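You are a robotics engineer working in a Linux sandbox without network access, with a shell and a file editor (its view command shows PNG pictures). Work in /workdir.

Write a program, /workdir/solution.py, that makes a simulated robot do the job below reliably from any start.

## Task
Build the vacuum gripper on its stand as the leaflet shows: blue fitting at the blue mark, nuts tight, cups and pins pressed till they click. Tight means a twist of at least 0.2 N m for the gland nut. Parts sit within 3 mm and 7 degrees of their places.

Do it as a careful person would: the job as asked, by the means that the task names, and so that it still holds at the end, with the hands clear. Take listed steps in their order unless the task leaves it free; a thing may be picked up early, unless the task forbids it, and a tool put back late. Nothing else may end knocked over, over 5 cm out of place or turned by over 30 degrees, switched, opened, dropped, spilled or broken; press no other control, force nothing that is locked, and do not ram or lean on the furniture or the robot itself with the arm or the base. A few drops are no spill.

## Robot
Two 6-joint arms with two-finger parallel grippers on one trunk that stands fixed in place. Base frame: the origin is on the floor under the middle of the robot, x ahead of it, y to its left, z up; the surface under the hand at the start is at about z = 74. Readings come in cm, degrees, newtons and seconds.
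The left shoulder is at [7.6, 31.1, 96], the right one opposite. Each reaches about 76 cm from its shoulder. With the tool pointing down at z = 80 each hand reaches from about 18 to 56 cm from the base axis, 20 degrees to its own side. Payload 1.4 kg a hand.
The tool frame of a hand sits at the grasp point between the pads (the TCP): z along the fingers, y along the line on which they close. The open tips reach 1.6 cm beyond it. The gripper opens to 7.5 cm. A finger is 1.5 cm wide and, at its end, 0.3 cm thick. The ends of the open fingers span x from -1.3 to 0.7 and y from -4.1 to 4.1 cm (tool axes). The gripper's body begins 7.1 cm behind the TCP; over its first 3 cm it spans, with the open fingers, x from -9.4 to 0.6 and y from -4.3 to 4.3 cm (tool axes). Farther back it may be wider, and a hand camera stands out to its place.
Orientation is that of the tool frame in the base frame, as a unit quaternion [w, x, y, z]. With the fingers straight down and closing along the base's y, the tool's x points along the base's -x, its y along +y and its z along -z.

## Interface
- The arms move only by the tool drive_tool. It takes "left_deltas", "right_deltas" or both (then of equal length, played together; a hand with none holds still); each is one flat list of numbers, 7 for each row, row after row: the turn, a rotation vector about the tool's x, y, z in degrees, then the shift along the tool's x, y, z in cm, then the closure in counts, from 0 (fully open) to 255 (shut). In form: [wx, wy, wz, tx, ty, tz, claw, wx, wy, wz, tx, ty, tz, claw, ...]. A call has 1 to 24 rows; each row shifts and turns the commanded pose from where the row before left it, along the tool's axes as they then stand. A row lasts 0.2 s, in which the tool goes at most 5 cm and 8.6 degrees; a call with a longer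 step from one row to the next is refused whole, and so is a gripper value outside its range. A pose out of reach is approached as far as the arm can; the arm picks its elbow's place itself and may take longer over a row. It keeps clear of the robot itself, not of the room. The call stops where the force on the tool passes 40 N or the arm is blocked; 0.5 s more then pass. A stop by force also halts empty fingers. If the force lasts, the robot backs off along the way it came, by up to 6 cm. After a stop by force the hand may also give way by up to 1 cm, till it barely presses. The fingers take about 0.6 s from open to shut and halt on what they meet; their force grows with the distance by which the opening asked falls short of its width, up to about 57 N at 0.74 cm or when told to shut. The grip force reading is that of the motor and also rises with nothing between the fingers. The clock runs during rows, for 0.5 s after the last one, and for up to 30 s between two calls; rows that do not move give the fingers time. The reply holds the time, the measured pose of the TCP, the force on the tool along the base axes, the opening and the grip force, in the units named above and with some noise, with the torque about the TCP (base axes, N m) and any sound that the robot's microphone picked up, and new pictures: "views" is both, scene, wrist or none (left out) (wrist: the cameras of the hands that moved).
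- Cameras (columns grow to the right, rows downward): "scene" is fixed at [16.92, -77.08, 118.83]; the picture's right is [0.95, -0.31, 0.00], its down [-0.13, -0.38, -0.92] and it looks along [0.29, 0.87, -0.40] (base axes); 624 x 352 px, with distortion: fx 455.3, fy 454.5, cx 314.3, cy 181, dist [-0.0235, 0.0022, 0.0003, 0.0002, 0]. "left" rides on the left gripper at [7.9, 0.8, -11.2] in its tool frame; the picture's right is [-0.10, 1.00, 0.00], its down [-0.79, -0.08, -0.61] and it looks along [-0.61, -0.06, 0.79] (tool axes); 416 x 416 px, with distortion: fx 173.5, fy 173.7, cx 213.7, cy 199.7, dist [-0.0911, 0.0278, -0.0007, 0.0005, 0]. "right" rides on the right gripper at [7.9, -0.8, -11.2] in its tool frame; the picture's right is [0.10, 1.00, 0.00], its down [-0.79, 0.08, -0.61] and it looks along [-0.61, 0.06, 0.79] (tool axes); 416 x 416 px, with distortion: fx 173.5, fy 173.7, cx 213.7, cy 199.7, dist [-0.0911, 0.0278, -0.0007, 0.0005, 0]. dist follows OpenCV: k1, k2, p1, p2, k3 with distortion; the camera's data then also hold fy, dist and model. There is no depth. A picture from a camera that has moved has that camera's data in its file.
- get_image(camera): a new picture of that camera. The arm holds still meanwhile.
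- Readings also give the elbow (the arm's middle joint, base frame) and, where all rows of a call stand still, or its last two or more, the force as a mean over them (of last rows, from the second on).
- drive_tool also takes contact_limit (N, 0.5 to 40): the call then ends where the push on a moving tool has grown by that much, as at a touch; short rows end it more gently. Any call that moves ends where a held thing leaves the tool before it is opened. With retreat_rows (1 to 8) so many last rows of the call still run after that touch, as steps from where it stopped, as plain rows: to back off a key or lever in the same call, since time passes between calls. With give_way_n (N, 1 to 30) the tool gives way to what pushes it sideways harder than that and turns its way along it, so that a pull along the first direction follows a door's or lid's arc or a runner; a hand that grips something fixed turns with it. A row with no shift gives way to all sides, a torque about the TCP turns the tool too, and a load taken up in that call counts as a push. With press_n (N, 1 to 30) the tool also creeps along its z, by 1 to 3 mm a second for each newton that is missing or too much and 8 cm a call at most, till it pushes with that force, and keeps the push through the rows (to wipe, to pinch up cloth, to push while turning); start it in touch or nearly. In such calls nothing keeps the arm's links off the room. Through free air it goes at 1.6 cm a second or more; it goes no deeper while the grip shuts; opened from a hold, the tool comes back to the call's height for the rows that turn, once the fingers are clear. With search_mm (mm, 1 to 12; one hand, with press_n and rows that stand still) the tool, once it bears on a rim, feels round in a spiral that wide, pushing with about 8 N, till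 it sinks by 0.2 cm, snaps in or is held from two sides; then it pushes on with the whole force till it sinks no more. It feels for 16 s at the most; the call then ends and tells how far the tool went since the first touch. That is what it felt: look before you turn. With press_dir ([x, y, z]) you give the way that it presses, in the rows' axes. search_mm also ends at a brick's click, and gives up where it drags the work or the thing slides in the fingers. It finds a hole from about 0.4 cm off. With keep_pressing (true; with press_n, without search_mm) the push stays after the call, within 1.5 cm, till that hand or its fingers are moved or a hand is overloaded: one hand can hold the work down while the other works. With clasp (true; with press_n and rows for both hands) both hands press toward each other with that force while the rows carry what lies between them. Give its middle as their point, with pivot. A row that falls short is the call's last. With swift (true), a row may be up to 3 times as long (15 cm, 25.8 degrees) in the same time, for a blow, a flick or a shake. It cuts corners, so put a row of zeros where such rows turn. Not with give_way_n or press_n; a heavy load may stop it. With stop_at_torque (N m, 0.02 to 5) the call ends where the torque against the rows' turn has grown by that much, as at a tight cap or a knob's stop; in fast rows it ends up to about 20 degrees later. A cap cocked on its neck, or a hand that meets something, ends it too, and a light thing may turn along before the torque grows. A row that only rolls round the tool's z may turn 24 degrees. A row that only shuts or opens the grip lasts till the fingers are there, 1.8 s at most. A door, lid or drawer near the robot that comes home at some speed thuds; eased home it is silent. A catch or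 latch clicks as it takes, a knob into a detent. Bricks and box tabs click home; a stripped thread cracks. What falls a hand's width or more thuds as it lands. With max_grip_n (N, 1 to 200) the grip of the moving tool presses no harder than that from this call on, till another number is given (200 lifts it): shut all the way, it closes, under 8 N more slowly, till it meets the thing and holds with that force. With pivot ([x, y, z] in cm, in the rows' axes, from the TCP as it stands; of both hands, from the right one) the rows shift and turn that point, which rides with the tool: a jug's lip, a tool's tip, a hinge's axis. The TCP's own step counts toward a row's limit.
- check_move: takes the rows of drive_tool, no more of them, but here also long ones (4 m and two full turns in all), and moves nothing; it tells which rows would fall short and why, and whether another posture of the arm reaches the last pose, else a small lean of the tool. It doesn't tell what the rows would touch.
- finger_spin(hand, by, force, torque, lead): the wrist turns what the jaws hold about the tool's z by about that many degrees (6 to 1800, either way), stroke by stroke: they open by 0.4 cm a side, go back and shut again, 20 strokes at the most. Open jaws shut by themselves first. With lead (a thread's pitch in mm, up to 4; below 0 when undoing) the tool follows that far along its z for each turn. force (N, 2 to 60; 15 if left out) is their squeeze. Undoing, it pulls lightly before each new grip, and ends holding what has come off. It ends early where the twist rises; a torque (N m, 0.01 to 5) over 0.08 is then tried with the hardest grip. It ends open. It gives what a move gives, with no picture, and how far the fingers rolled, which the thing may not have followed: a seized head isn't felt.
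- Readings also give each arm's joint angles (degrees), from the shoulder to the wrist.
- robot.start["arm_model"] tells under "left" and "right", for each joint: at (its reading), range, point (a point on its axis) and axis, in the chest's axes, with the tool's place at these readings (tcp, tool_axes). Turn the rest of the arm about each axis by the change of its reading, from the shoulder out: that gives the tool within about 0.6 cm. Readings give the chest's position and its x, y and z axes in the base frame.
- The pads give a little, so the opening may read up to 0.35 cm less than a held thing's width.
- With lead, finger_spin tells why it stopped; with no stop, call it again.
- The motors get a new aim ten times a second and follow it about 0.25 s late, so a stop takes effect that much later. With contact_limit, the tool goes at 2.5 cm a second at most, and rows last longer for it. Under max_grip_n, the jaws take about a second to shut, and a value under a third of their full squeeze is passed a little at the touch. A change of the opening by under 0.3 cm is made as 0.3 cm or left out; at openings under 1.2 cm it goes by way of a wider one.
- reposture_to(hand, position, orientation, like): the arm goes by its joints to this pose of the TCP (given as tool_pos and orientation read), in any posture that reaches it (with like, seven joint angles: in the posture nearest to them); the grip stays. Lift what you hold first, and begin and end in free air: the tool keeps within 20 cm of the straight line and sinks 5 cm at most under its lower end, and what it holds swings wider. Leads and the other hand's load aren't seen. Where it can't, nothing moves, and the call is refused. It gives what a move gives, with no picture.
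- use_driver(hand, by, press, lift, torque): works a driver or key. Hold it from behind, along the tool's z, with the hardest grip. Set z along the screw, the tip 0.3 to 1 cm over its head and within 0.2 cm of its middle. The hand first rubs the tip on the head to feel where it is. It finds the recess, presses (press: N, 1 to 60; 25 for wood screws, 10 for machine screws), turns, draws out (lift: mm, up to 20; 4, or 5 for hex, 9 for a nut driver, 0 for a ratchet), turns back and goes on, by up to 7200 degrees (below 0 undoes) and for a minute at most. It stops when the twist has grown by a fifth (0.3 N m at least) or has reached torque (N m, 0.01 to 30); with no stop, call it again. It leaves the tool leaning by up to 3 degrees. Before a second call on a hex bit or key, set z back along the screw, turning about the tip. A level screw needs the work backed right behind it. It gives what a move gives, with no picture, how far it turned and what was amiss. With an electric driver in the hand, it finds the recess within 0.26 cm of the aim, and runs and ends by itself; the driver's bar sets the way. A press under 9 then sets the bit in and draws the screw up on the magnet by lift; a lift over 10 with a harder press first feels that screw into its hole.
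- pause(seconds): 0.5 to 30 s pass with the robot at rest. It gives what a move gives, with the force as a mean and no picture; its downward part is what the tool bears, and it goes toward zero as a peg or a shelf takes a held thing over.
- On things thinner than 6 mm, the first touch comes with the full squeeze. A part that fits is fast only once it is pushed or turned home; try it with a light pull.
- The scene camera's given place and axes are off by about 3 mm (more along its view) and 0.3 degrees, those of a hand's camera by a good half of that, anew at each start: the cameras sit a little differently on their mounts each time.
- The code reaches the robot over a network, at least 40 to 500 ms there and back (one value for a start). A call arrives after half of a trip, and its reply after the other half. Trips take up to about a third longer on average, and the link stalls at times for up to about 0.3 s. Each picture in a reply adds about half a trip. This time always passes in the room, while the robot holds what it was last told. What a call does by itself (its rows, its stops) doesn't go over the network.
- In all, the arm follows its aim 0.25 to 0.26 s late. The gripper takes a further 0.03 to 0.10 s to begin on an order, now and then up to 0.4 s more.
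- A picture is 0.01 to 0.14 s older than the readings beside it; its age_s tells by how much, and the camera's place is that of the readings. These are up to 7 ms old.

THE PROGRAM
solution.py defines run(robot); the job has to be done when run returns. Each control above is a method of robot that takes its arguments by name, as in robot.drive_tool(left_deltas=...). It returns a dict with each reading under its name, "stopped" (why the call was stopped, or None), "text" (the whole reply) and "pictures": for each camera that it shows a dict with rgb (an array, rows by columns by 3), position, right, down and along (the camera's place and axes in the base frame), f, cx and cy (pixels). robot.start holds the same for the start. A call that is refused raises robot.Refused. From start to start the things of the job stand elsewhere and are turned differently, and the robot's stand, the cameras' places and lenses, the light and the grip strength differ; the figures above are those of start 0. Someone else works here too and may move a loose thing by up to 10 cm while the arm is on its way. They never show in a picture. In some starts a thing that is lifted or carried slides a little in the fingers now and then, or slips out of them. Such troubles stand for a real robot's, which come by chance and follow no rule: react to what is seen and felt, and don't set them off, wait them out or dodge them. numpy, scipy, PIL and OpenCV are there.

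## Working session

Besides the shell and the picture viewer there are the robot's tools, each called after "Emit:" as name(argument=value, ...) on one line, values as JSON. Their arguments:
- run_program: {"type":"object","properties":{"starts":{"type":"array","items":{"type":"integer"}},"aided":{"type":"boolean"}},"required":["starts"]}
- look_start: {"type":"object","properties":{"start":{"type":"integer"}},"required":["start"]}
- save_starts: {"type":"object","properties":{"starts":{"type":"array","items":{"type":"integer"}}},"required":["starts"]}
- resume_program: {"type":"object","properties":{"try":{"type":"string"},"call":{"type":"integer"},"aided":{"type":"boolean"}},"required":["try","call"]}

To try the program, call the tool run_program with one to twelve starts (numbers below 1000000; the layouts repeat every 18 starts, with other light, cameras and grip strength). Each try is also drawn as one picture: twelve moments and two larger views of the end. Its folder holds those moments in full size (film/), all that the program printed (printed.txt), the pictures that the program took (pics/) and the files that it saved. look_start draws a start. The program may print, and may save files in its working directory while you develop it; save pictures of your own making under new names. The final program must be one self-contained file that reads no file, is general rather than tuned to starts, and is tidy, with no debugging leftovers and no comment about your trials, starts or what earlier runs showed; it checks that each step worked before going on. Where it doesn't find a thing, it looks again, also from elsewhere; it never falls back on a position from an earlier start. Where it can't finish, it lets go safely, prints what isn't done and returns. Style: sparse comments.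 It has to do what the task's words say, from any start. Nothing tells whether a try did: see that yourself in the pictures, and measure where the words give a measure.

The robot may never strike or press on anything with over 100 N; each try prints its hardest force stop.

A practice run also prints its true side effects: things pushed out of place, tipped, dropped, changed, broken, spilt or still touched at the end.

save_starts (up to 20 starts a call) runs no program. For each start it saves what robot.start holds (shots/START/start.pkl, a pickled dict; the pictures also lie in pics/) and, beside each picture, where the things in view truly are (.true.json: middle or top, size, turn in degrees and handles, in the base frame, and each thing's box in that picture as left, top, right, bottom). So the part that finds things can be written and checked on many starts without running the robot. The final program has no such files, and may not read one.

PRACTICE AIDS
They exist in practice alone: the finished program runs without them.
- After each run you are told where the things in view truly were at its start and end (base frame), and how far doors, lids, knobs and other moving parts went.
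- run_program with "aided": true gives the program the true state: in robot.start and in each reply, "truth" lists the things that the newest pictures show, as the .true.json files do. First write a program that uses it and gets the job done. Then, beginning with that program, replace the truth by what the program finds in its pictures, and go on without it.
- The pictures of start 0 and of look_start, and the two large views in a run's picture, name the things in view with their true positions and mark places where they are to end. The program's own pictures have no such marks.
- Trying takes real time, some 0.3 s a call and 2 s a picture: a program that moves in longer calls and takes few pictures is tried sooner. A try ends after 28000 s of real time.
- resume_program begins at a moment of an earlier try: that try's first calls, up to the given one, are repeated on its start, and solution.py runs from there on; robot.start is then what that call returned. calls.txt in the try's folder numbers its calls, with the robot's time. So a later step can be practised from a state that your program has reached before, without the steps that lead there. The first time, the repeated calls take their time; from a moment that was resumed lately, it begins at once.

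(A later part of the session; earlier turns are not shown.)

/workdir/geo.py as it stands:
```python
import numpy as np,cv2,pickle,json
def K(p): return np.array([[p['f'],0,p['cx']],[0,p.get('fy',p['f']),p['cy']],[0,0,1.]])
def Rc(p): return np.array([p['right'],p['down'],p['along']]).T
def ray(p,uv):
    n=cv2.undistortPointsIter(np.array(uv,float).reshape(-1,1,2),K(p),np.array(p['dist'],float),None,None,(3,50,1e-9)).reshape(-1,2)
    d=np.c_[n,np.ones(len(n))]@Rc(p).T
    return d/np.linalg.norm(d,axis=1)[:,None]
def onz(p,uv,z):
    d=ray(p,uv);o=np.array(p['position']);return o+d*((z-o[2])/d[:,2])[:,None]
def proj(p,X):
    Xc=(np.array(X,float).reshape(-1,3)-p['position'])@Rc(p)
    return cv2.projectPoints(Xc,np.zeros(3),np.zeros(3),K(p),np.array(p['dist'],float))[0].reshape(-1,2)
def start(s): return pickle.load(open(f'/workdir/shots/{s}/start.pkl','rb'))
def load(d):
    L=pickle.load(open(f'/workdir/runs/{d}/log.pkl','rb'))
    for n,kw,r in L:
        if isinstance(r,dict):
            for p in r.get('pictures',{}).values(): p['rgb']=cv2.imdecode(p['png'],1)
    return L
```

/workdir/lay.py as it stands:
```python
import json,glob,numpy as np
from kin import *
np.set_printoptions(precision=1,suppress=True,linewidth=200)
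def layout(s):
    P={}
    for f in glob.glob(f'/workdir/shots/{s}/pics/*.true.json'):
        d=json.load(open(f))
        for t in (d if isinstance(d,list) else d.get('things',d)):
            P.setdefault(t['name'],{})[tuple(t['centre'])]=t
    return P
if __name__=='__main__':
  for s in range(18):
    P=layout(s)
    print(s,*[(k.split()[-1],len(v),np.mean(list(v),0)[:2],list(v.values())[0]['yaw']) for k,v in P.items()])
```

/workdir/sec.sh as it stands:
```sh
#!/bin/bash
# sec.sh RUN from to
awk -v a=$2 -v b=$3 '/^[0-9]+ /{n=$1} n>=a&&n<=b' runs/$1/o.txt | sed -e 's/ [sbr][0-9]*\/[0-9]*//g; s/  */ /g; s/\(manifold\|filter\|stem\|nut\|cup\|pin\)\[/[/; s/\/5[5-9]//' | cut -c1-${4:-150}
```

View /workdir/start0/pics/000_scene.png

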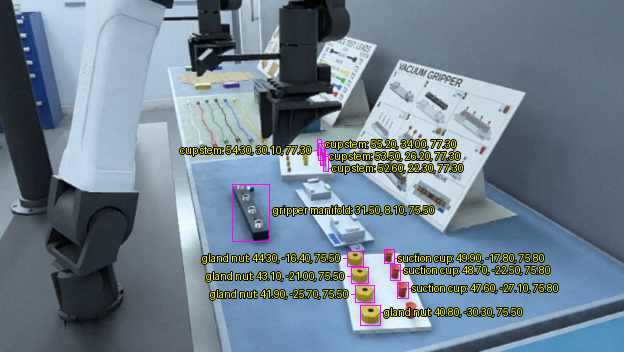

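```bash
cd /workdir; ./sec.sh 011_start0 49 100 140 | head -90; python - <<'E'
import pickle
L=pickle.load(open('runs/011_start0/log.pkl','rb'))
r=L[5][2]
print(r['text'][:1200]); print([k for k in r])
for t in L[1][2].get('truth',[])[:6]: print(t)
E
```

```text
50 l 16r [44.34 32.06 82.41] F[-0 -0 3] T0.07 w2.56/0 
 look [.03 .12 .06] m87/26
>> confirm left filter @50 5s
51 l 5r [44.58 31.89 79.07] F[-0 1 4] T-0.02 w2.56/0 
 look [-.04 .04 -.03] m81/23
>> confirm left filter @51 7s
52 l 3r [44.64 31.88 78.34] F[-0 1 3] T0.02 w2.56/0 
53 l 2r [44.63 31.86 77.97] F[-1 0 4] T-0.02 w2.56/0 
54 l 2r [44.68 31.86 77.94] F[-4 0 3] T0.00 w0.79 
55 l 5r [-29.42 -1.12 2.14][-.2 -.6] F[0 -0 -4] T-0.04 w0.79 ~[-.1 .4 -.1]y-102 t0
 look [-.02 .01 -.05] m87/24 [-29.42 -1.10 2.11][-.3 -1.3]85/12
56 l 20r [9.21 -.41 5.32][-.7 -.9] F[-2 1 1] T-0.07 w0.79 ~[-.1 .3 -.0]y-142 t0
 look [-.08 -.10 .04] m87/149 [9.33 -.49 5.36][-1.0 -1.2]92/13
>> feed left filter . 0.5 0.2 @56 20s
57 l 3r [9.28 .04 4.24][-.2 -.4] F[-9 7 -1] T0.07 w0.79 ~[-.2 .3 -.0]y-143 t1
58 l 3r [9.15 -.10 3.42][.2 -.0] F[2 -2 1] T0.05 w0.79 ~[-.2 .3 -.1]y-143 t2
 look [.04 .05 -.02] m85/160 [9.12 -.05 3.40][.0 -.3]87/10
59 l 2r [9.15 .01 3.25][-.0 -.3] F[-7 6 2] T0.05 w0.79 ~[-.1 .3 -.0]y-143 t2
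60 l 3r [9.27 .06 2.84][-.2 -.4] F[-4 3 1] T-0.03 w0.79 ~[-.1 .4 -.0]y-143 t2
61 l 2r [9.36 .07 2.66][-.2 -.4] F[-4 4 5] T-0.04 w0.79 ~[-.2 .3 .0]y-143 t2
 look [.05 .05 .04] m82/158 [9.31 .12 2.69][-.3 -.5]85/3
63 l 2r [9.41 .20 2.91][-.5 -.6] F[-7 7 -0] T0.05 w0.79 ~[-.2 .2 -.0]y-143 t1
64 l 1r [46.24 -6.70 81.66] F[-5 5 0] T-0.08 w1.99/0 ~[-.3 .2 -2.3]y-146 t0
65 l 6r [46.35 -6.74 86.18] F[3 -3 -3] T-0.03 w1.99/0 ~[-.1 .4 -.1]y-146 t0
 look [.03 .02 -.02] m91/130 [9.23 .00 .70][.0 .0]0/0
>> fit stem 3.08 @65 35s
>> pick left stem 0 20 @65 36s
66 l 18r [53.91 33.98 82.63] F[0 1 3] T0.05 w2.79/0 ~[-.1 .4 -.1]y-146 t0
 look [.01 .05 -.00] [9.23 .00 .70][-.0 -.0]0/0
>> confirm left stem @66 41s
67 l 5r [54.25 33.93 79.50] F[-1 -0 3] T0.08 w2.79/0 ~[-.1 .4 -.1]y-146 t0
 look [-.00 .09 -.03] [9.23 -.00 .70][-.0 -.0]0/0
>> confirm left stem @67 43s
68 l 3r [54.38 33.94 78.74] F[-1 -0 3] T0.07 w2.79/0 ~[-.1 .4 -.1]y-146 t0
69 l 2r [54.34 33.87 78.36] F[-5 -0 2] T0.06 w2.79/0 ~[-.1 .4 -.1]y-146 t0
70 l 2r [54.35 33.82 78.37] F[-6 0 2] T0.03 w0.68 ~[-.1 .4 -.1]y-146 t0
71 l 5r [-31.35 8.48 .87][-.1 -.1] F[3 1 -4] T0.02 w0.68 ~[-.1 .3 -.1]y-102 t0
 look [-.05 -.00 -.13] [-31.36 8.44 .76][.0 -.0]57/7
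72 l 17r [3.22 -.03 5.57][-.2 -.0] F[-2 0 2] T-0.09 w0.68 ~[-.0 .3 .1]y-122 t0
 look [-.10 -.15 .06] m90/162 [3.37 -.12 5.63][-.3 -.2]70/7
>> feed left stem . 1.1 0.3 @72 56s
73 l 4r [2.88 -.02 4.06][.3 -.1] F[-5 4 0] T0.08 w0.68 ~[-.2 .4 -.0]y-122 t0
74 l 3r [3.12 .02 3.63][.1 -.3] F[1 -1 3] T0.00 w0.68 ~[-.3 .5 -.1]y-122 t0
 look [.13 .15 -.01] m89/185 [2.97 .16 3.62][-.0 -.4]65/6
75 l 2r [3.00 .13 3.30][-.1 -.4] F[0 1 2] T-0.04 w0.68 ~[-.2 .4 -.0]y-122 t0
76 l 3r [3.10 -.00 2.75][-.1 -.4] F[-1 1 2] T-0.01 w0.68 ~[-.2 .4 .0]y-122 t0
77 l 3r [3.16 -.02 2.15][-.1 -.4] F[-1 1 3] T-0.05 w0.68 ~[-.3 .4 .0]y-123 t0
 look [.08 .05 .03] m87/174 [3.11 .06 2.18][-.1 -.4]74/2
79 l 2r [3.11 -.02 2.09][-.1 -.4] F[-2 2 1] T0.00 w0.68 ~[-.2 .4 -.0]y-123 t0
80 l 1r [45.95 -.58 82.31] F[-2 3 1] T-0.01 w2.17/0 ~[-.2 .4 -.2]y-123 t0
81 l 6r [46.10 -.69 86.94] F[2 0 -3] T0.02 w2.17/0 ~[-.2 .4 -.2]y-123 t0
 look [.04 .04 -.03] m91/136 [3.06 -.03 2.00][-.2 -1.7]77/11
>> fit stem 9.23 @81 72s
>> pick left stem 0 25 @81 73s
82 l 15r [52.97 30.00 82.65] F[1 0 3] T0.09 w2.77/0 ~[-.2 .4 -.1]y-123 t0
 look [.05 .04 .07] [3.06 -.03 2.00][-.2 -1.7]0/0
>> confirm left stem @82 77s
83 l 5r [53.29 29.84 79.45] F[-0 0 2] T-0.06 w2.77/0 ~[-.2 .4 -.1]y-123 t0
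 look [-.02 .05 -.06] [3.06 -.03 2.00][-.2 -1.7]0/0
>> confirm left stem @83 80s
84 l 3r [53.33 29.95 78.72] F[-4 -0 3] T0.00 w2.77/0 ~[-.2 .4 -.1]y-123 t0
85 l 2r [53.38 29.89 78.45] F[-0 0 2] T-0.02 w2.77/0 ~[-.2 .4 -.1]y-123 t0
86 l 2r [53.36 29.87 78.34] F[3 1 4] T-0.04 w0.68 ~[-.2 .4 -.1]y-123 t0
87 l 5r [-27.50 7.79 1.04][-.0 -.6] F[1 -0 -4] T-0.01 w0.68 ~[-.1 .3 -.1]y-102 t0
 look [-.01 -.03 -.08] [-27.47 7.82 .95][.0 -1.5]73/7
88 l 18r [9.24 -.13 5.35][-.4 -1.1] F[-1 0 2] T-0.10 w0.68 ~[-.1 .3 .0]y-133 t0
 look [-.07 -.09 .06] m87/112 [9.34 -.22 5.41][-.6 -1.1]78/7
>> feed left stem . 1.1 0.3 @88 90s
89 l 3r [9.25 .06 4.28][-.2 -.1] F[-7 6 0] T0.04 w0.68 ~[-.2 .4 -.0]y-133 t1
90 l 3r [9.16 -.10 3.44][.2 .2] F[0 -0 2] T0.04 w0.68 ~[-.2 .4 -.1]y-133 t2
 look [.02 .04 -.00] m85/119 [9.13 -.08 3.44][.1 .1]81/6
91 l 2r [9.22 -.06 3.12][.1 .1] F[-8 7 0] T0.04 w0.68 ~[-.2 .5 -.1]y-133 t2
92 l 3r [9.27 .07 2.82][.0 -.0] F[-1 0 4] T0.06 w0.68 ~[-.2 .4 -.1]y-133 t2
93 l 3r [9.21 .06 2.35][-.1 -.0] F[-0 -1 2] T0.06 w0.68 ~[-.1 .3 .0]y-133 t2
94 l 3r [9.23 .08 1.92][.1 .2] F[-3 2 2] T0.05 w0.68 ~[-.2 .3 .0]y-133 t2
 look [-.00 -.02 .04] m86/107 [9.25 .06 1.96][.1 .1]80/4
96 l 2r [9.21 .04 1.95][.1 .1] F[7 -7 3] T-0.08 w0.68 ~[-.2 .4 -.0]y-133 t2
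97 l 1r [46.38 -6.80 82.47] F[-5 5 0] T-0.04 w2.17/0 ~[-.2 .4 -.1]y-133 t0
98 l 6r [46.30 -6.78 86.79] F[1 -1 -3] T-0.04 w2.17/0 ~[-.2 .4 -.1]y-133 t0
 look [.01 -.00 -.03] m87/95 [9.23 .01 1.92][.2 -.8]76/12
>> fit nut 3.08 @98 109s
>> pick right nut 10 20 @98 110s
99 l 24r [25.64 41.87 98.49] F[4 2 2] T0.05 w2.17/0 ~[-.2 .4 -.1]y-133 t0
100 l 1r [25.63 41.86 98.49] F[4 2 2] T0.08 w2.17/0 ~[-.2 .4 -.1]y-133 t0
clock: 119.9
left_tool_pos: [45.18, 31.92, 77.78]
left_orientation: [0.217, 0.039, 0.975, 0.004]
left_ft_force: [-6.3, -0.3, 1.7]
left_mean force: [-4.21, 0.37, 2.82]
left_wrist_torque: [-0.02, 0.02, 0.0]
left_gripper_width: 0.79
left_grasp_force: 56.8
left_joint angles: [-2.8, 29.3, 0.0, 118.7, 6.9, 88.3, -6.9]
left_elbow: [20.88, 30.71, 119.0]
right_tool_pos: [26.19, -42.14, 97.91]
right_orientation: [0.089, 0.081, 0.993, -0.019]
right_ft_force: [0.4, -0.1, 0.5]
right_mean force: [0.26, -0.07, -0.04]
right_wrist_torque: [0.01, 0.06, -0.08]
right_gripper_width: 7.5
right_grasp_force: 0.0
right_joint angles: [-29.0, -8.4, 0.0, 111.7, 66.5, 87.8, -19.5]
right_elbow: [4.4, -29.09, 122.11]
left joints allow a turn about the tool's z of: [110.0, -130.0]
chest position: [-0.01, -0.0, 96.0]
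chest axes: [[1.0, 0.0, 0.0], [0.0, 1.0, 0.0], [0.0, 0.0, 1.0]]
['stopped', 'text', 'clock', 'left_tool_pos', 'left_orientation', 'left_ft_force', 'left_mean force', 'left_wrist_torque', 'left_gripper_width', 'left_grasp_force', 'left_joint angles', 'left_elbow', 'right_tool_pos', 'right_orientation', 'right_ft_force', 'right_mean force', 'right_wrist_torque', 'right_gripper_width', 'right_grasp_force', 'right_joint angles', 'right_elbow', "left joints allow a turn about the tool's z of", 'chest position', 'chest axes', 'truth', 'pictures']
{'name': 'gripper manifold', 'centre': [45.9, 2.5, 78.1], 'size': [22.4, 4.7, 3.0], 'yaw': -90.0, 'tilt': 0, 'foot_top_z': [76.6, 79.6]}
{'name': 'bronze filter', 'centre': [46.8, -0.6, 77.8], 'size': [0.9, 0.9, 1.2], 'yaw': -124.0, 'tilt': 0, 'foot_top_z': [77.2, 78.4]}
{'name': 'cup stem', 'centre': [55.2, 34.0, 77.3], 'size': [1.4, 1.4, 5.3], 'yaw': -102.0, 'tilt': 0, 'foot_top_z': [74.7, 80.0]}
{'name': 'bronze filter', 'centre': [45.5, 32.0, 76.4], 'size': [0.9, 0.9, 1.2], 'yaw': -102.0, 'tilt': 0, 'foot_top_z': [75.8, 77.0]}
{'name': 'cup stem', 'centre': [54.3, 30.1, 77.3], 'size': [1.4, 1.4, 5.3], 'yaw': -102.0, 'tilt': 0, 'foot_top_z': [74.7, 80.0]}
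{'name': 'bronze filter', 'centre': [44.7, 28.1, 76.4], 'size': [0.9, 0.9, 1.2], 'yaw': -102.0, 'tilt': 0, 'foot_top_z': [75.8, 77.0]}
```

```bash
cd /workdir; ./sec.sh 011_start0 101 175 110 | sed 's/ ~\[[^]]*\]/ /' | head -110; grep -n "^>> \(fit\|tighten\|press\)" runs/011_start0/o.txt
```

```text
101 r 18r [43.39 -16.65 81.03] F[0 0 3] T0.07 w4.09/0 y-133 t0
 look [-.00 .15 .06] m78/70 [9.25 .03 1.89][.6 -.3]70/10
>> confirm right nut @101 120s
102 r 5r [43.29 -16.72 77.81] F[-1 1 3] T0.09 w4.09/0 y-133 t0
 look [-.03 .01 .01] m72/50 [9.25 .03 1.90][.6 -.3]68/3
>> confirm right nut @102 123s
103 r 3r [43.41 -16.74 77.18] F[-1 -1 2] T0.03 w4.09/0 y-133 t0
104 r 2r [43.45 -16.76 76.87] F[-3 -1 4] T0.06 w4.09/0 y-133 t0
105 r 2r [43.50 -16.79 76.83] F[-0 0 4] T0.05 w2.52 y-133 t0
106 r 5r [19.00 -2.53 1.03][-.0 .4] F[0 0 -5] T0.05 w2.52 y-104 t0
 look [-.00 .00 -.08] m77/68 [19.00 -2.56 .94][-.4 2.1]97/43
107 r 11r [3.26 -.12 9.66][-.8 1.5] F[-7 -5 -1] T0.08 w2.52 y-94 t0
 look [-.04 .12 .01] m88/107 [3.13 -.14 9.66][-1.0 1.8]96/43
>> feed right nut . 4.4 0.3 @107 138s
108 r 3r [3.26 -.31 7.82][-.6 .8] F[9 6 0] T0.07 w2.52 y-95 t1
109 r 2r [3.06 .07 7.81][-.1 -.1] F[5 4 0] T0.08 w2.52 y-95 t2
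 look [.14 .03 .12] m88/117 [3.02 .21 7.93][.1 -.2]97/43
110 r 3r [3.11 .00 7.47][-.0 -.0] F[3 2 1] T0.05 w2.52 y-95 t2
111 r 3r [3.00 .02 7.19][.1 -.2] F[0 -1 2] T0.07 w2.52 y-95 t2
112 r 3r [3.05 .07 6.88][.1 -.2] F[-1 -2 1] T0.08 w2.52 y-95 t2
113 r 3r [3.01 .11 6.52][.1 -.2] F[0 0 2] T0.05 w2.52 y-95 t2
114 r 3r [2.99 .06 6.08][.0 -.2] F[-2 -2 2] T0.05 w2.52 y-95 t2
115 r 3r [3.02 .12 5.64][.0 -.2] F[-1 -1 2] T0.07 w2.52 y-95 t2
116 r 3r [2.99 .12 5.25][-.0 -.2] F[-2 -2 2] T0.06 w2.52 y-95 t2
117 r 3r [3.01 .11 4.83][-.0 -.2] F[-3 -1 2] T0.07 w2.52 y-95 t2
118 r 3r [2.96 .10 4.45][-.0 -.2] F[-1 -1 2] T0.04 w2.52 y-95 t2
119 r 3r [2.92 .09 4.16][-.0 -.2] F[-0 -0 2] T0.07 w2.52 y-95 t2
120 r 3r [2.90 .08 3.72][-.0 -.2] F[-2 -2 2] T0.11 w2.52 y-95 t2
121 r 3r [2.98 .11 3.28][.0 -.2] F[1 0 1] T0.07 w2.52 y-95 t2
122 r 3r [3.11 .03 2.86][-.1 .0] F[0 -0 3] T0.03 w2.52 y-95 t1
 look [.01 .03 -.02] m77/127 [3.07 .05 2.83][-.3 .1]79/33
124 r 2r [3.03 .09 2.88][-.3 .2] F[-9 -7 -3] T-0.02 w2.52 y-95 t0
125 r 1r [46.07 -.88 81.57] F[1 1 0] T0.00 w3.52/0 y-95 t0
126 r 6r [46.20 -.88 86.41] F[1 1 -4] T-0.07 w3.52/0 y-95 t0
 look [.02 .04 .00] m87/108 [3.03 .14 2.74][-1.5 1.2]86/44
>> tighten nut 3.08 @126 177s
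127 r 17r [46.52 -1.22 85.62] F[8 5 2] T-0.05 w4.02/0 y-95 t0
 look [.07 -.11 .03] m87 [3.07 .04 2.85][-1.4 .5]70/44
>> confirm right nut @127 181s
128 r 4r [46.48 -1.13 82.51] F[-1 -1 3] T-0.04 w4.02/0 y-95 t0
 look [.03 -.06 .07] m87/66 [3.07 .03 2.85][-1.5 -.1]70/50
>> confirm right nut @128 184s
129 r 3r [46.49 -1.11 81.83] F[-0 -0 2] T-0.06 w4.02/0 y-95 t0
130 r 2r [46.52 -1.06 81.51] F[-1 0 3] T-0.05 w4.02/0 y-95 t0
131 r 2r max_gri=15 [46.47 -1.01 81.19] F[-2 -2 1] T-0.02 w2.56/16 y-95 t0
132 r 22r stop_at=0.2 [3.07 -.07 2.73][.6 .8] F[9 6 1] T0.11 w2.56/16 y116 t0
 look [.01 .00 -.07] m84/146 [3.12 .02 2.72][.8 1.1]88/29
133 r 2r [3.15 .01 2.73][.8 1.0] F[10 7 1] T-0.06 w2.56/16 y115 t0
134 r 1r [46.15 -.66 80.98] F[1 1 -0] T0.01 w3.76/0 y115 t0
135 r 22r [46.58 -1.27 81.62] F[0 -1 2] T-0.08 w3.76/0 y115 t0
 look [.13 -.08 .09] m88/69 [3.00 -.07 2.71][-.8 .2]62/51
136 r 2r [46.44 -1.16 81.23] F[4 2 2] T-0.01 w3.76/0 y115 t0
137 r 2r max_gri=15 [46.53 -1.10 80.99] F[-3 -2 0] T-0.07 w2.58/15 y114 t0
138 r 22r stop_at=0.2 [3.19 -.05 2.60][-.0 .3] F[-11 -7 -3] T0.11 w2.56/14 y-35 t1
 look [.09 .05 .06] m71/145 [3.19 .11 2.73][.4 .6]95/21
139 r 2r [3.19 .07 2.79][.4 .6] F[7 5 -3] T-0.05 w2.56/15 y-36 t1
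140 r 1r [46.11 -.54 81.02] F[-2 -1 -1] T-0.03 w3.76/0 y-36 t0
141 r 22r [46.44 -1.41 81.63] F[-4 -3 -1] T-0.04 w3.76/0 y-36 t0
 look [.06 -.05 .07] m83/65 [3.08 -.01 2.72][-1.5 -.8]69/53
142 r 2r [46.50 -1.18 81.48] F[-7 -6 1] T-0.03 w3.76/0 y-36 t0
143 r 2r max_gri=15 [46.55 -1.06 81.35] F[3 1 2] T-0.02 w2.55/15 y-37 t0
144 r 22r stop_at=0.2 [3.08 -.06 2.58][.7 1.5] F[-11 -7 0] T0.08 w2.55/14 y174 t0
145 r 2r [3.11 -.03 2.57][.9 1.4] F[9 8 1] T-0.08 w2.55/14 y173 t0
146 r 1r [46.15 -.55 81.23] F[1 1 0] T0.01 w3.85/0 y173 t0
147 r 22r [46.53 -1.46 81.26] F[-8 -6 -0] T-0.08 w3.85/0 y173 t0
 look [.07 -.03 .03] m81/69 [2.99 -.05 2.57][-2.4 -2.1]72/54
148 r 2r [46.61 -1.08 81.32] F[2 0 1] T-0.07 w3.85/0 y173 t0
149 r 2r max_gri=15 [46.55 -1.00 81.31] F[2 1 1] T-0.04 w2.55/11 y172 t0
150 r 22r stop_at=0.2 [3.10 .04 2.54][1.6 1.9] F[3 1 4] T0.10 w2.55/10 y23 t0
151 r 2r [3.15 .03 2.46][1.7 1.8] F[-3 -1 -0] T-0.09 w2.55/10 y22 t0
152 r 1r [46.15 -.59 81.23] F[-2 -1 -1] T-0.07 w3.75/0 y22 t0
153 r 22r [46.59 -1.31 81.11] F[-7 -4 -0] T-0.08 w3.75/0 y22 t0
 look [.06 -.05 -.04] m83/68 [2.98 -.05 2.52][-1.5 -1.9]74
154 r 2r [46.55 -1.03 81.13] F[-3 -3 0] T-0.04 w3.75/0 y22 t0
155 r 2r max_gri=15 [46.48 -1.01 80.99] F[3 1 1] T-0.07 w2.55/15 y22 t0
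156 r 22r stop_at=0.2 [3.09 -.02 2.51][.9 .9] F[9 6 4] T0.10 w2.55/15 y-126 t0
157 r 2r [3.09 -.04 2.54][1.0 .8] F[9 8 0] T-0.11 w2.55/15 y-127 t0
158 r 1r [46.05 -.50 80.96] F[1 1 0] T-0.01 w3.85/0 y-127 t0
159 r 22r [46.68 -1.24 81.38] F[-10 -7 -0] T-0.05 w3.85/0 y-127 t0
 look [-.01 .03 -.03] m86/68 [3.01 -.03 2.48][-.4 -1.4]65
160 r 2r [46.39 -1.17 80.78] F[-4 -4 -1] T-0.02 w3.85/0 y-127 t0
161 r 2r max_gri=15 [46.46 -1.02 80.90] F[-1 -1 0] T0.05 w2.55/16 y-127 t0
162 r 22r stop_at=0.2 [3.19 -.03 2.46][.3 -.1] F[-11 -7 -3] T0.11 w2.55/16 y83 t0
163 r 2r [3.18 -.01 2.49][.3 -.1] F[0 -0 0] T-0.06 w2.55/16 y83 t0
164 r 1r [46.10 -.61 80.90] F[-1 -1 -1] T-0.06 w3.85/0 y83 t0
165 r 22r [46.60 -1.31 81.14] F[-2 -2 -0] T-0.04 w3.85/0 y83 t0
 look [.07 -.02 .06] m84/70 [3.06 -.02 2.43][-1.5 -1.6]61/54
166 r 2r [46.46 -1.12 81.03] F[0 -1 -0] T-0.02 w3.85/0 y83 t0
167 r 2r max_gri=15 [46.55 -1.11 81.01] F[-3 -3 1] T-0.08 w2.56/12 y82 t0
168 r 22r stop_at=0.2 [3.06 -.00 2.36][.8 .7] F[3 1 2] T0.11 w2.55/11 y-67 t0
169 r 2r [3.02 .00 2.40][.7 .9] F[-7 -5 -3] T-0.08 w2.55/11 y-68 t0
170 r 1r [46.08 -.47 80.96] F[-0 -0 -1] T-0.06 w3.75/0 y-68 t0
171 r 22r [46.52 -1.21 81.17] F[1 -0 1] T-0.04 w3.75/0 y-68 t0
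 look [.08 -.03 .06] m85/67 [3.00 -.02 2.33][-1.4 -2.0]65/52
172 r 2r [46.48 -1.14 80.85] F[2 1 1] T-0.04 w3.75/0 y-68 t0
173 r 2r max_gri=15 [46.54 -1.10 80.62] F[-1 -1 1] T-0.09 w2.56/15 y-68 t0
174 r 22r stop_at=0.2 [2.87 -.01 2.33][-1.8 .3] F[-2 -1 -0] T-0.17 w2.56/15 stopped in row 10 (right hand): th
175 r 2r [2.85 .02 2.32][-1.8 .1] F[4 3 0] T-0.21 w2.56/15 y-126 t0
1:>> fit filter 9.23 @49 0s
28:>> fit stem 3.08 @65 35s
55:>> fit stem 9.23 @81 72s
83:>> fit nut 3.08 @98 109s
122:>> tighten nut 3.08 @126 177s
200:>> fit nut 9.23 @186 393s
235:>> tighten nut 9.23 @210 450s
322:>> fit cup 3.08 @276 708s
346:>> press right cup . @290 746s
364:>> fit cup 9.23 @300 782s
387:>> press right cup . @313 825s
409:>> fit pin 6.155 @325 874s
432:>> press left pin . @338 908s
470:>> fit pin -6.155 @358 1033s
```

```bash
cd /workdir; ./sec.sh 011_start0 176 186 200 | sed 's/ ~\[[^]]*\]/ /';  ./sec.sh 011_start0 282 299 130 | sed 's/ ~\[[^]]*\]/ /' ; ./sec.sh 011_start0 330 346 130 | sed 's/ ~\[[^]]*\]/ /'; tail -5 runs/011_start0/printed.txt
```

```text
176 r 1r [46.15 -.88 80.60] F[0 -0 -0] T-0.05 w3.76/0 y-126 t0
177 r 9r [46.70 -1.12 81.04] F[-3 -2 1] T-0.09 w3.76/0 y-126 t0
 look [.03 -.02 .08] m83/67 [2.91 -.06 2.22][-1.1 -1.7]67/54
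178 r 2r [46.78 -.96 80.87] F[-4 -4 2] T0.01 w3.76/0 y-126 t0
179 r 2r [46.55 -1.08 80.78] F[6 4 4] T0.01 w2.50 y-126 t0
180 r 21r stop_at=0.3 [2.89 -.12 2.22][-1.3 -1.2] F[-10 -7 -3] T-0.11 w2.50 stopped in row 4 (right hand): the torque grew by the amount asked; the commanded pose is now the measured one y
 look [.02 -.03 -.01] m85/53 [2.91 -.08 2.22][-1.8 -1.4]63/28
181 r 2r [2.85 -.11 2.26][-1.9 -1.3] F[6 4 3] T-0.18 w2.50 y-128 t0
182 r 21r stop_at=0.5 [2.92 -.09 2.21][-2.0 -1.3] F[-10 -7 -2] T0.00 w2.50 stopped in row 9 (right hand): the torque grew by the amount asked; the commanded pose is now the measured one y-
 look [.03 .02 .00] m77/62 [2.89 -.04 2.22][-1.8 -1.4]57/29
183 r 2r [2.86 -.06 2.26][-2.0 -1.1] F[-10 -8 -2] T-0.11 w2.50 y-135 t0
184 r 2r [2.86 -.07 2.26][-2.0 -1.1] F[-10 -7 -1] T-0.08 w2.50 y-135 t0
185 r 1r [46.46 -1.09 80.80] F[-2 -2 -0] T0.01 w3.81/0 y-135 t0
186 r 6r [46.38 -1.15 85.97] F[-6 -4 -2] T-0.08 w3.81/0 y-135 t0
 look [.03 .01 .01] m87/69 [2.94 -.03 2.19][-1.3 -1.0]64/40
>> fit nut 9.23 @186 393s
>> pick right nut 10 15 @186 394s
282 r 5r [20.30 3.37 .98][.1 -.8] F[0 1 -4] T-0.01 w1.40 y-104 t0
 look [-.02 .04 -.03] m45/30 [20.27 3.35 .94][.1 -.8]99/19
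283 r 12r [3.05 -.14 9.60][.5 -.7] F[-8 -5 -1] T0.06 w1.40 y-94 t0
 look [-.07 .09 .02] m81/92 [2.95 -.20 9.62][.6 -.9]98/20
>> feed right cup . 1.0 0.7 @283 729s
284 r 3r [2.88 .12 8.32][.1 -.2] F[-9 -6 -1] T-0.08 w1.40 y-94 t1
285 r 3r [3.18 -.16 7.70][-.4 .4] F[1 2 3] T-0.10 w1.40 y-94 t1
 look [.03 -.04 -.01] m79/98 [3.23 -.12 7.69][-.4 .3]99/20
286 r 2r [3.13 -.03 7.53][-.2 .1] F[-1 -0 3] T-0.05 w1.40 y-94 t1
287 r 3r [3.15 -.03 7.14][-.2 .1] F[-8 -6 3] T-0.06 w1.40 y-94 t1
288 r 3r [2.95 .21 7.02][.3 -.5] F[2 2 9] T-0.03 w1.40 y-94 t0
 look [-.03 -.03 -.09] m79/104 [3.00 .17 6.93][.3 -.1]94/20
290 r 3r [3.01 .11 6.70][.3 .0] F[-7 -5 3] T-0.09 w1.40 y-94 t0
>> press right cup . @290 746s
291 r 2r [2.97 .14 6.75][.5 -.3] F[2 2 10] T-0.12 w1.40 y-94 t0
 look [.03 -.02 .01] m78/105 [3.00 .17 6.76][.5 -.3]98/20
292 r 2r [2.97 .14 6.34][.5 -.3] F[0 -0 10] T-0.03 w1.40 {'heard': 'snap'} y-93 t0
 look [.01 -.02 -.02] m78/108 [3.00 .15 6.33][.5 -.4]98/18
293 r 2r [2.93 .18 6.35][.7 -.7] F[2 1 17] T-0.06 w1.40 y-93 t0
 look [-.01 -.06 -.04] m78/108 [2.99 .16 6.31][.7 -.7]97/18
294 r 2r [2.99 .10 6.22][.9 -1.0] F[-1 -0 24] T-0.05 w1.40 y-93 t0
 look [.05 -.01 .08] m78/107 [3.00 .16 6.30][1.0 -1.0]86/18
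295 r 2r [3.11 -.06 5.90][.9 -.8] F[-1 -1 28] T-0.03 w1.40 y-93 t0
 look [.20 .09 .38] m78/107 [3.01 .15 6.29][1.2 -1.3]97/19
296 r 2r [3.02 .09 6.10][1.5 -1.6] F[-1 -0 35] T-0.05 w1.40 y-93 t1
 look [.07 .03 .18] m78/108 [2.99 .17 6.29][1.5 -1.7]98/18
 look [-.00 .00 .00] m79/107 [2.99 .16 6.30][1.5 -1.6]92/18
298 r 5r [2.95 .16 6.24][1.4 -1.4] F[-3 -3 3] T-0.02 w1.40 y-93 t0
299 r 1r [46.01 -.87 85.04] F[-0 -0 0] T-0.01 w2.59/0 y-93 t0
330 l 2r [48.97 30.85 79.11] F[-1 -0 4] T0.02 w2.17/0 y-93 t0
331 l 2r [49.06 30.87 79.05] F[-6 -0 2] T-0.01 w1.05 y-93 t0
332 l 5r [-28.52 3.23 .97][.1 -.6] F[0 0 -4] T-0.03 w1.05 y-102 t0
 look [-.03 -.03 -.02] [-28.47 3.33 .94][-.1 -2.7]90/33
333 l 16r [6.42 -.17 4.30][-.3 -2.7] F[-5 6 1] T-0.10 w1.05 y-103 t0
 look [-.07 -.02 .02] m76/107 [6.43 -.22 4.32][-.4 -3.0]94/29
>> feed left pin . 1.2 0.8 @333 896s
334 l 3r [6.03 .04 3.17][.3 -.2] F[-9 7 -1] T0.05 w1.05 y-103 t3
335 l 3r [6.06 -.14 2.53][.2 .1] F[0 0 3] T0.07 w1.05 y-103 t3
 look [.02 .01 .03] m77/106 [6.05 -.11 2.55][.1 -.2]91/32
336 l 2r [6.12 -.07 2.24][-.0 -.2] F[0 1 1] T0.02 w1.05 y-103 t3
337 l 3r [6.16 .11 1.86][-.1 -.3] F[-0 0 4] T0.05 w1.05 y-103 t3
338 l 3r [6.23 .10 1.54][-.2 -.5] F[0 -0 6] T-0.04 w1.05 y-103 t3
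>> press left pin . @338 908s
339 l 2r [6.22 .13 1.36][-.3 -.5] F[-4 4 9] T0.05 w1.05 y-103 t3
 look [-.02 .05 .01] m72/104 [6.17 .11 1.37][-.2 -.4]92/22
340 l 2r [6.23 .19 1.20][-.4 -.6] F[-7 6 12] T0.07 w1.05 y-103 t3
 look [-.07 .04 -.00] m72/100 [6.17 .11 1.20][-.3 -.5]92/22
341 l 2r [6.18 .11 .85][-.2 -.6] F[-5 4 14] T0.05 w1.05 {'heard': 'snap'} y-103 t3
 look [-.00 .00 -.02] m71/102 [6.17 .10 .83][-.2 -.5]92/26
342 l 2r [6.24 .19 .83][-.3 -.8] F[-6 5 20] T0.07 w1.05 y-104 t3
 look [-.07 .06 -.01] m71/103 [6.18 .11 .82][-.3 -.6]93/26
343 l 2r [6.12 .09 .63][-.3 -.7] F[-2 0 27] T0.07 w1.05 y-104 t3
 look [.02 -.06 .18] m71/102 [6.18 .12 .81][-.3 -.9]91/24
344 l 2r [6.09 .05 .27][-.3 -1.1] F[-2 -0 32] T0.09 w1.05 y-104 t2
 look [.07 -.08 .51] m69/104 [6.18 .14 .79][-.4 -1.4]89/18
345 l 2r [6.25 .28 1.06][-.5 -1.9] F[0 -1 15] T0.02 w1.05 stopped in row 2 (left hand): the force on the tool passed its limit at 
 look [-.13 .05 -.25] m76/103 [6.18 .12 .81][-.3 -1.5]91/23
346 l 2r [6.12 .04 .76][-.2 -1.4] F[6 -7 7] T0.04 w1.05 {'stops so far': '1, the hardest at 42 N'} y-105 t2
 look [.08 -.05 .05] m76/103 [6.18 .13 .81][-.4 -1.6]91/21
                ~^^^^^^^^^^^^
  File "solution.py", line 1293, in fit
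    raise Unfinished(f'a {kind} does not go in')
<run_path>.Unfinished: a pin does not go in
```

```bash
cd /workdir; ./sec.sh 009_start0 6 32 150 | sed 's/ ~\[[^]]*\]/ /' | grep -v confirm; cat t_plan.py | head -40
```

```text
6 r 8r [32.98 -27.89 100.03] F[-5 0 -3] T0.07 w7.50/0 
 look [.12 -.38 .05] m57/35
>> scout right 33 8 -25 15 @6 37s
7 r 10r [32.96 -8.13 99.90] F[-4 -4 -3] T0.08 w7.50/0 
 look [-.12 -.17 -.23] m43/62
>> scout right 43 12 -10 15 @7 41s
8 r 7r [43.11 -11.92 100.06] F[-3 -2 -2] T0.05 w7.50/0 
 look [.13 -.19 .15] m65/19
>> mount @8 44s
>> reach left . 5.0 @8 44s
9 r 16r [26.08 -42.09 97.88] F[4 -2 2] T-0.07 w7.50/0 
10 l 21r [30.55 6.19 80.06] F[-2 1 2] T-0.04 w4.99/0 
 look [.20 .00 -.04] m83/247
11 l 4r [30.47 6.24 77.07] F[0 0 3] T-0.04 w4.99/0 
 look [.06 .09 .02] m78/261
>> steer left left . @11 57s
>> misfit left . @11 57s
12 l 3r [30.44 6.13 76.23] F[0 0 2] T-0.06 w4.99/0 
>> steer left left . @12 59s
>> misfit left . @12 59s
13 l 2r [30.59 6.14 76.02] F[-3 5 2] T0.00 w4.99/0 
14 l 2r [30.56 6.21 75.93] F[3 -4 2] T0.07 w2.98 
15 l 3r [-5.36 -15.84 3.84][.7 .7 -179.6] F[0 -1 -6] T0.08 w2.98 y90 t1
 look [.02 -.11 .01] m82/207 [-5.35 -15.84 3.84][.9 -.4 -179.6]82/207
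>> carrying left manifold . @15 66s
>> misfit manifold . @15 66s
16 l 24r [.53 -7.56 10.22][.2 1.0 -42.6] F[-8 5 -4] T-0.10 w2.98 y-133 t1
17 l 10r [-.67 -.37 5.50][-.5 1.9 .2] F[-0 -0 -1] T-0.04 w2.98 y-90 t2
 look [.05 .02 -.02] m75/207 [-.70 -.31 5.47][-.3 2.1 .2]75/207
>> feed left manifold . 0.73 0.12 @17 84s
>> carrying left manifold . @17 84s
>> misfit manifold . @17 84s
18 l 3r [-.15 -.07 4.22][-.3 .4 -.0] F[-6 2 -1] T0.04 w2.98 y-90 t1
>> steer left manifold . @18 87s
>> misfit manifold . @18 87s
19 l 2r [-.06 -.03 3.80][.0 .1 -.0] F[3 -2 -3] T0.01 w2.98 y-90 t1
 look [-.06 -.05 -.03] m76/207 [-.01 -.10 3.77][-.1 .2 -.2]76/207
>> steer left manifold . @19 90s
>> misfit manifold . @19 90s
20 l 2r [.15 .28 3.58][.3 -.4 .1] F[-3 2 -2] T-0.05 w2.98 y-90 t1
>> steer left manifold . @20 92s
>> misfit manifold . @20 92s
21 l 2r [.08 .21 3.41][.3 -.4 -.0] F[-7 3 1] T0.09 w2.98 y-90 t0
>> steer left manifold . @21 94s
>> misfit manifold . @21 94s
22 l 2r [.17 .10 3.32][.4 -.4 -.1] F[7 -3 5] T-0.04 w2.98 y-90 t0
>> steer left manifold . @22 96s
>> misfit manifold . @22 96s
23 l 2r [.07 .10 3.18][.5 -.4 -.2] F[5 -2 9] T-0.07 w2.98 y-90 t0
 look [.11 -.06 .23] m73/196 [.13 .21 3.41][.7 -.4 -.1]73/196
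>> steer left manifold . @24 99s
>> misfit manifold . @24 99s
25 l 2r [.13 .22 3.47][.6 -.4 .0] F[3 -1 5] T-0.10 w2.98 y-90 t0
>> steer left manifold . @25 102s
>> misfit manifold . @25 102s
26 l 2r [.12 .20 3.35][.5 -.4 .0] F[-6 3 10] T-0.07 w2.98 y-90 t0
 look [.01 -.01 .04] m73/197 [.13 .21 3.39][.5 -.3 -.0]73/197
>> steer left manifold . @27 105s
>> misfit manifold . @27 105s
28 l 2r [.05 .11 3.43][.5 -.3 -.0] F[6 -4 8] T-0.14 w2.98 y-90 t0
 look [.06 -.02 .05] m75/202 [.07 .18 3.48][.6 -.2 -.0]75/202
30 l 19r [.03 -.06 2.91][-.2 -.0 .0] F[-8 4 -2] T-0.10 w2.98 y-90 t1
>> steer left manifold . @30 117s
>> misfit manifold . @30 117s
31 l 2r [.04 -.07 2.67][-.2 -.2 -.0] F[-6 3 4] T-0.02 w2.98 y-90 t0
32 l 4r [.13 -.01 2.82][.1 -.3 -.0] F[1 -0 -2] T-0.03 w2.98 y-90 t0
import sys,time;sys.path.insert(0,'src')
from g_plan import *
import geo
from lay import layout
np.set_printoptions(precision=1,suppress=True,linewidth=200)
ST={0:(46.8,2.5),1:(41.9,2.5),2:(41.8,7.5),3:(46.8,-2.5),4:(41.8,7.5),5:(41.8,2.5),7:(41.8,-2.5),9:(46.8,7.5),10:(51.8,2.5),11:(46.8,-2.5),12:(46.8,-2.5),14:(56.8,7.5),15:(51.8,12.5),16:(51.8,12.5),17:(41.8,-7.5)}
class Rb:pass
def make(s):
    P=layout(s);rb=Rb();rb.start=geo.start(s);w=Bench(rb.start);A=[Arm(rb,w,k) for k in w.tools]
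    def put(b,n,yy):
        y=list(P[n].values())[0]['yaw'];w.place(b,None,(np.r_[np.mean(list(P[n]),0)[:2],74]-rz(y)@[0,yy,0],rz(y)),[0]*6)
    put(w.manifold,'gripper manifold',-.85);put(w.rack,'cup stem',4.5);put(w.board,'gland nut',-2.8);w.place(w.stand,None,(np.r_[ST[s],74],rz(-90)),[0]*6)
    return w,A
if __name__=='__main__':
  for s in map(int,sys.argv[1:]):
    w,A=make(s);goal=raised(w.stand.pose,BED);t=time.time();o=[s]
    for i in range(3):
        try: a,g,l,pose,l2=plan_manifold(w,A,goal)
        except Unfinished as e: o.append(e);break
        o+=[a.side[0],g,l,l2];w.place(w.manifold,None,pose,[0]*6)
        if pose is goal: break
        o+=['via',pose[0][:2],round(rotvec(pose[1])[2])]
    o.append('%.1fs |'%(time.time()-t));t=time.time();w.place(w.manifold,None,goal,[0]*6)
    for kind,z,xs in (('filter',2.5,PORTS),('stem',1.9,PORTS),('nut',2.2,PORTS),('cup',6.2,PORTS),('pin',.82,PIN_HOLES)):
        o.append(kind)
        for i,(part,x) in enumerate(zip([p for p in w.parts if p.kind==kind],xs)):
            if i in (0,len(xs)-1):
              try: a,*pl=plan_part(w,A,part,w.manifold.at([x,0,z]));o.append(a.side[0]+'%d/%d/%d'%tuple(pl))
              except Unfinished as e: o.append('FAIL')
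              if kind=='pin': o.append('%.2f'%Site(w,w.manifold.p,[part]).clearance(pinch(kind,w.manifold.at([x,0,z]),pl[2],pl[0]),1.7))
            w.place(part,w.manifold,(np.array([x,0,z if kind!='filter' else .7]),np.eye(3)),[0]*6)
    print(*o,'%.1fs'%((time.time()-t)/10),flush=True)
```

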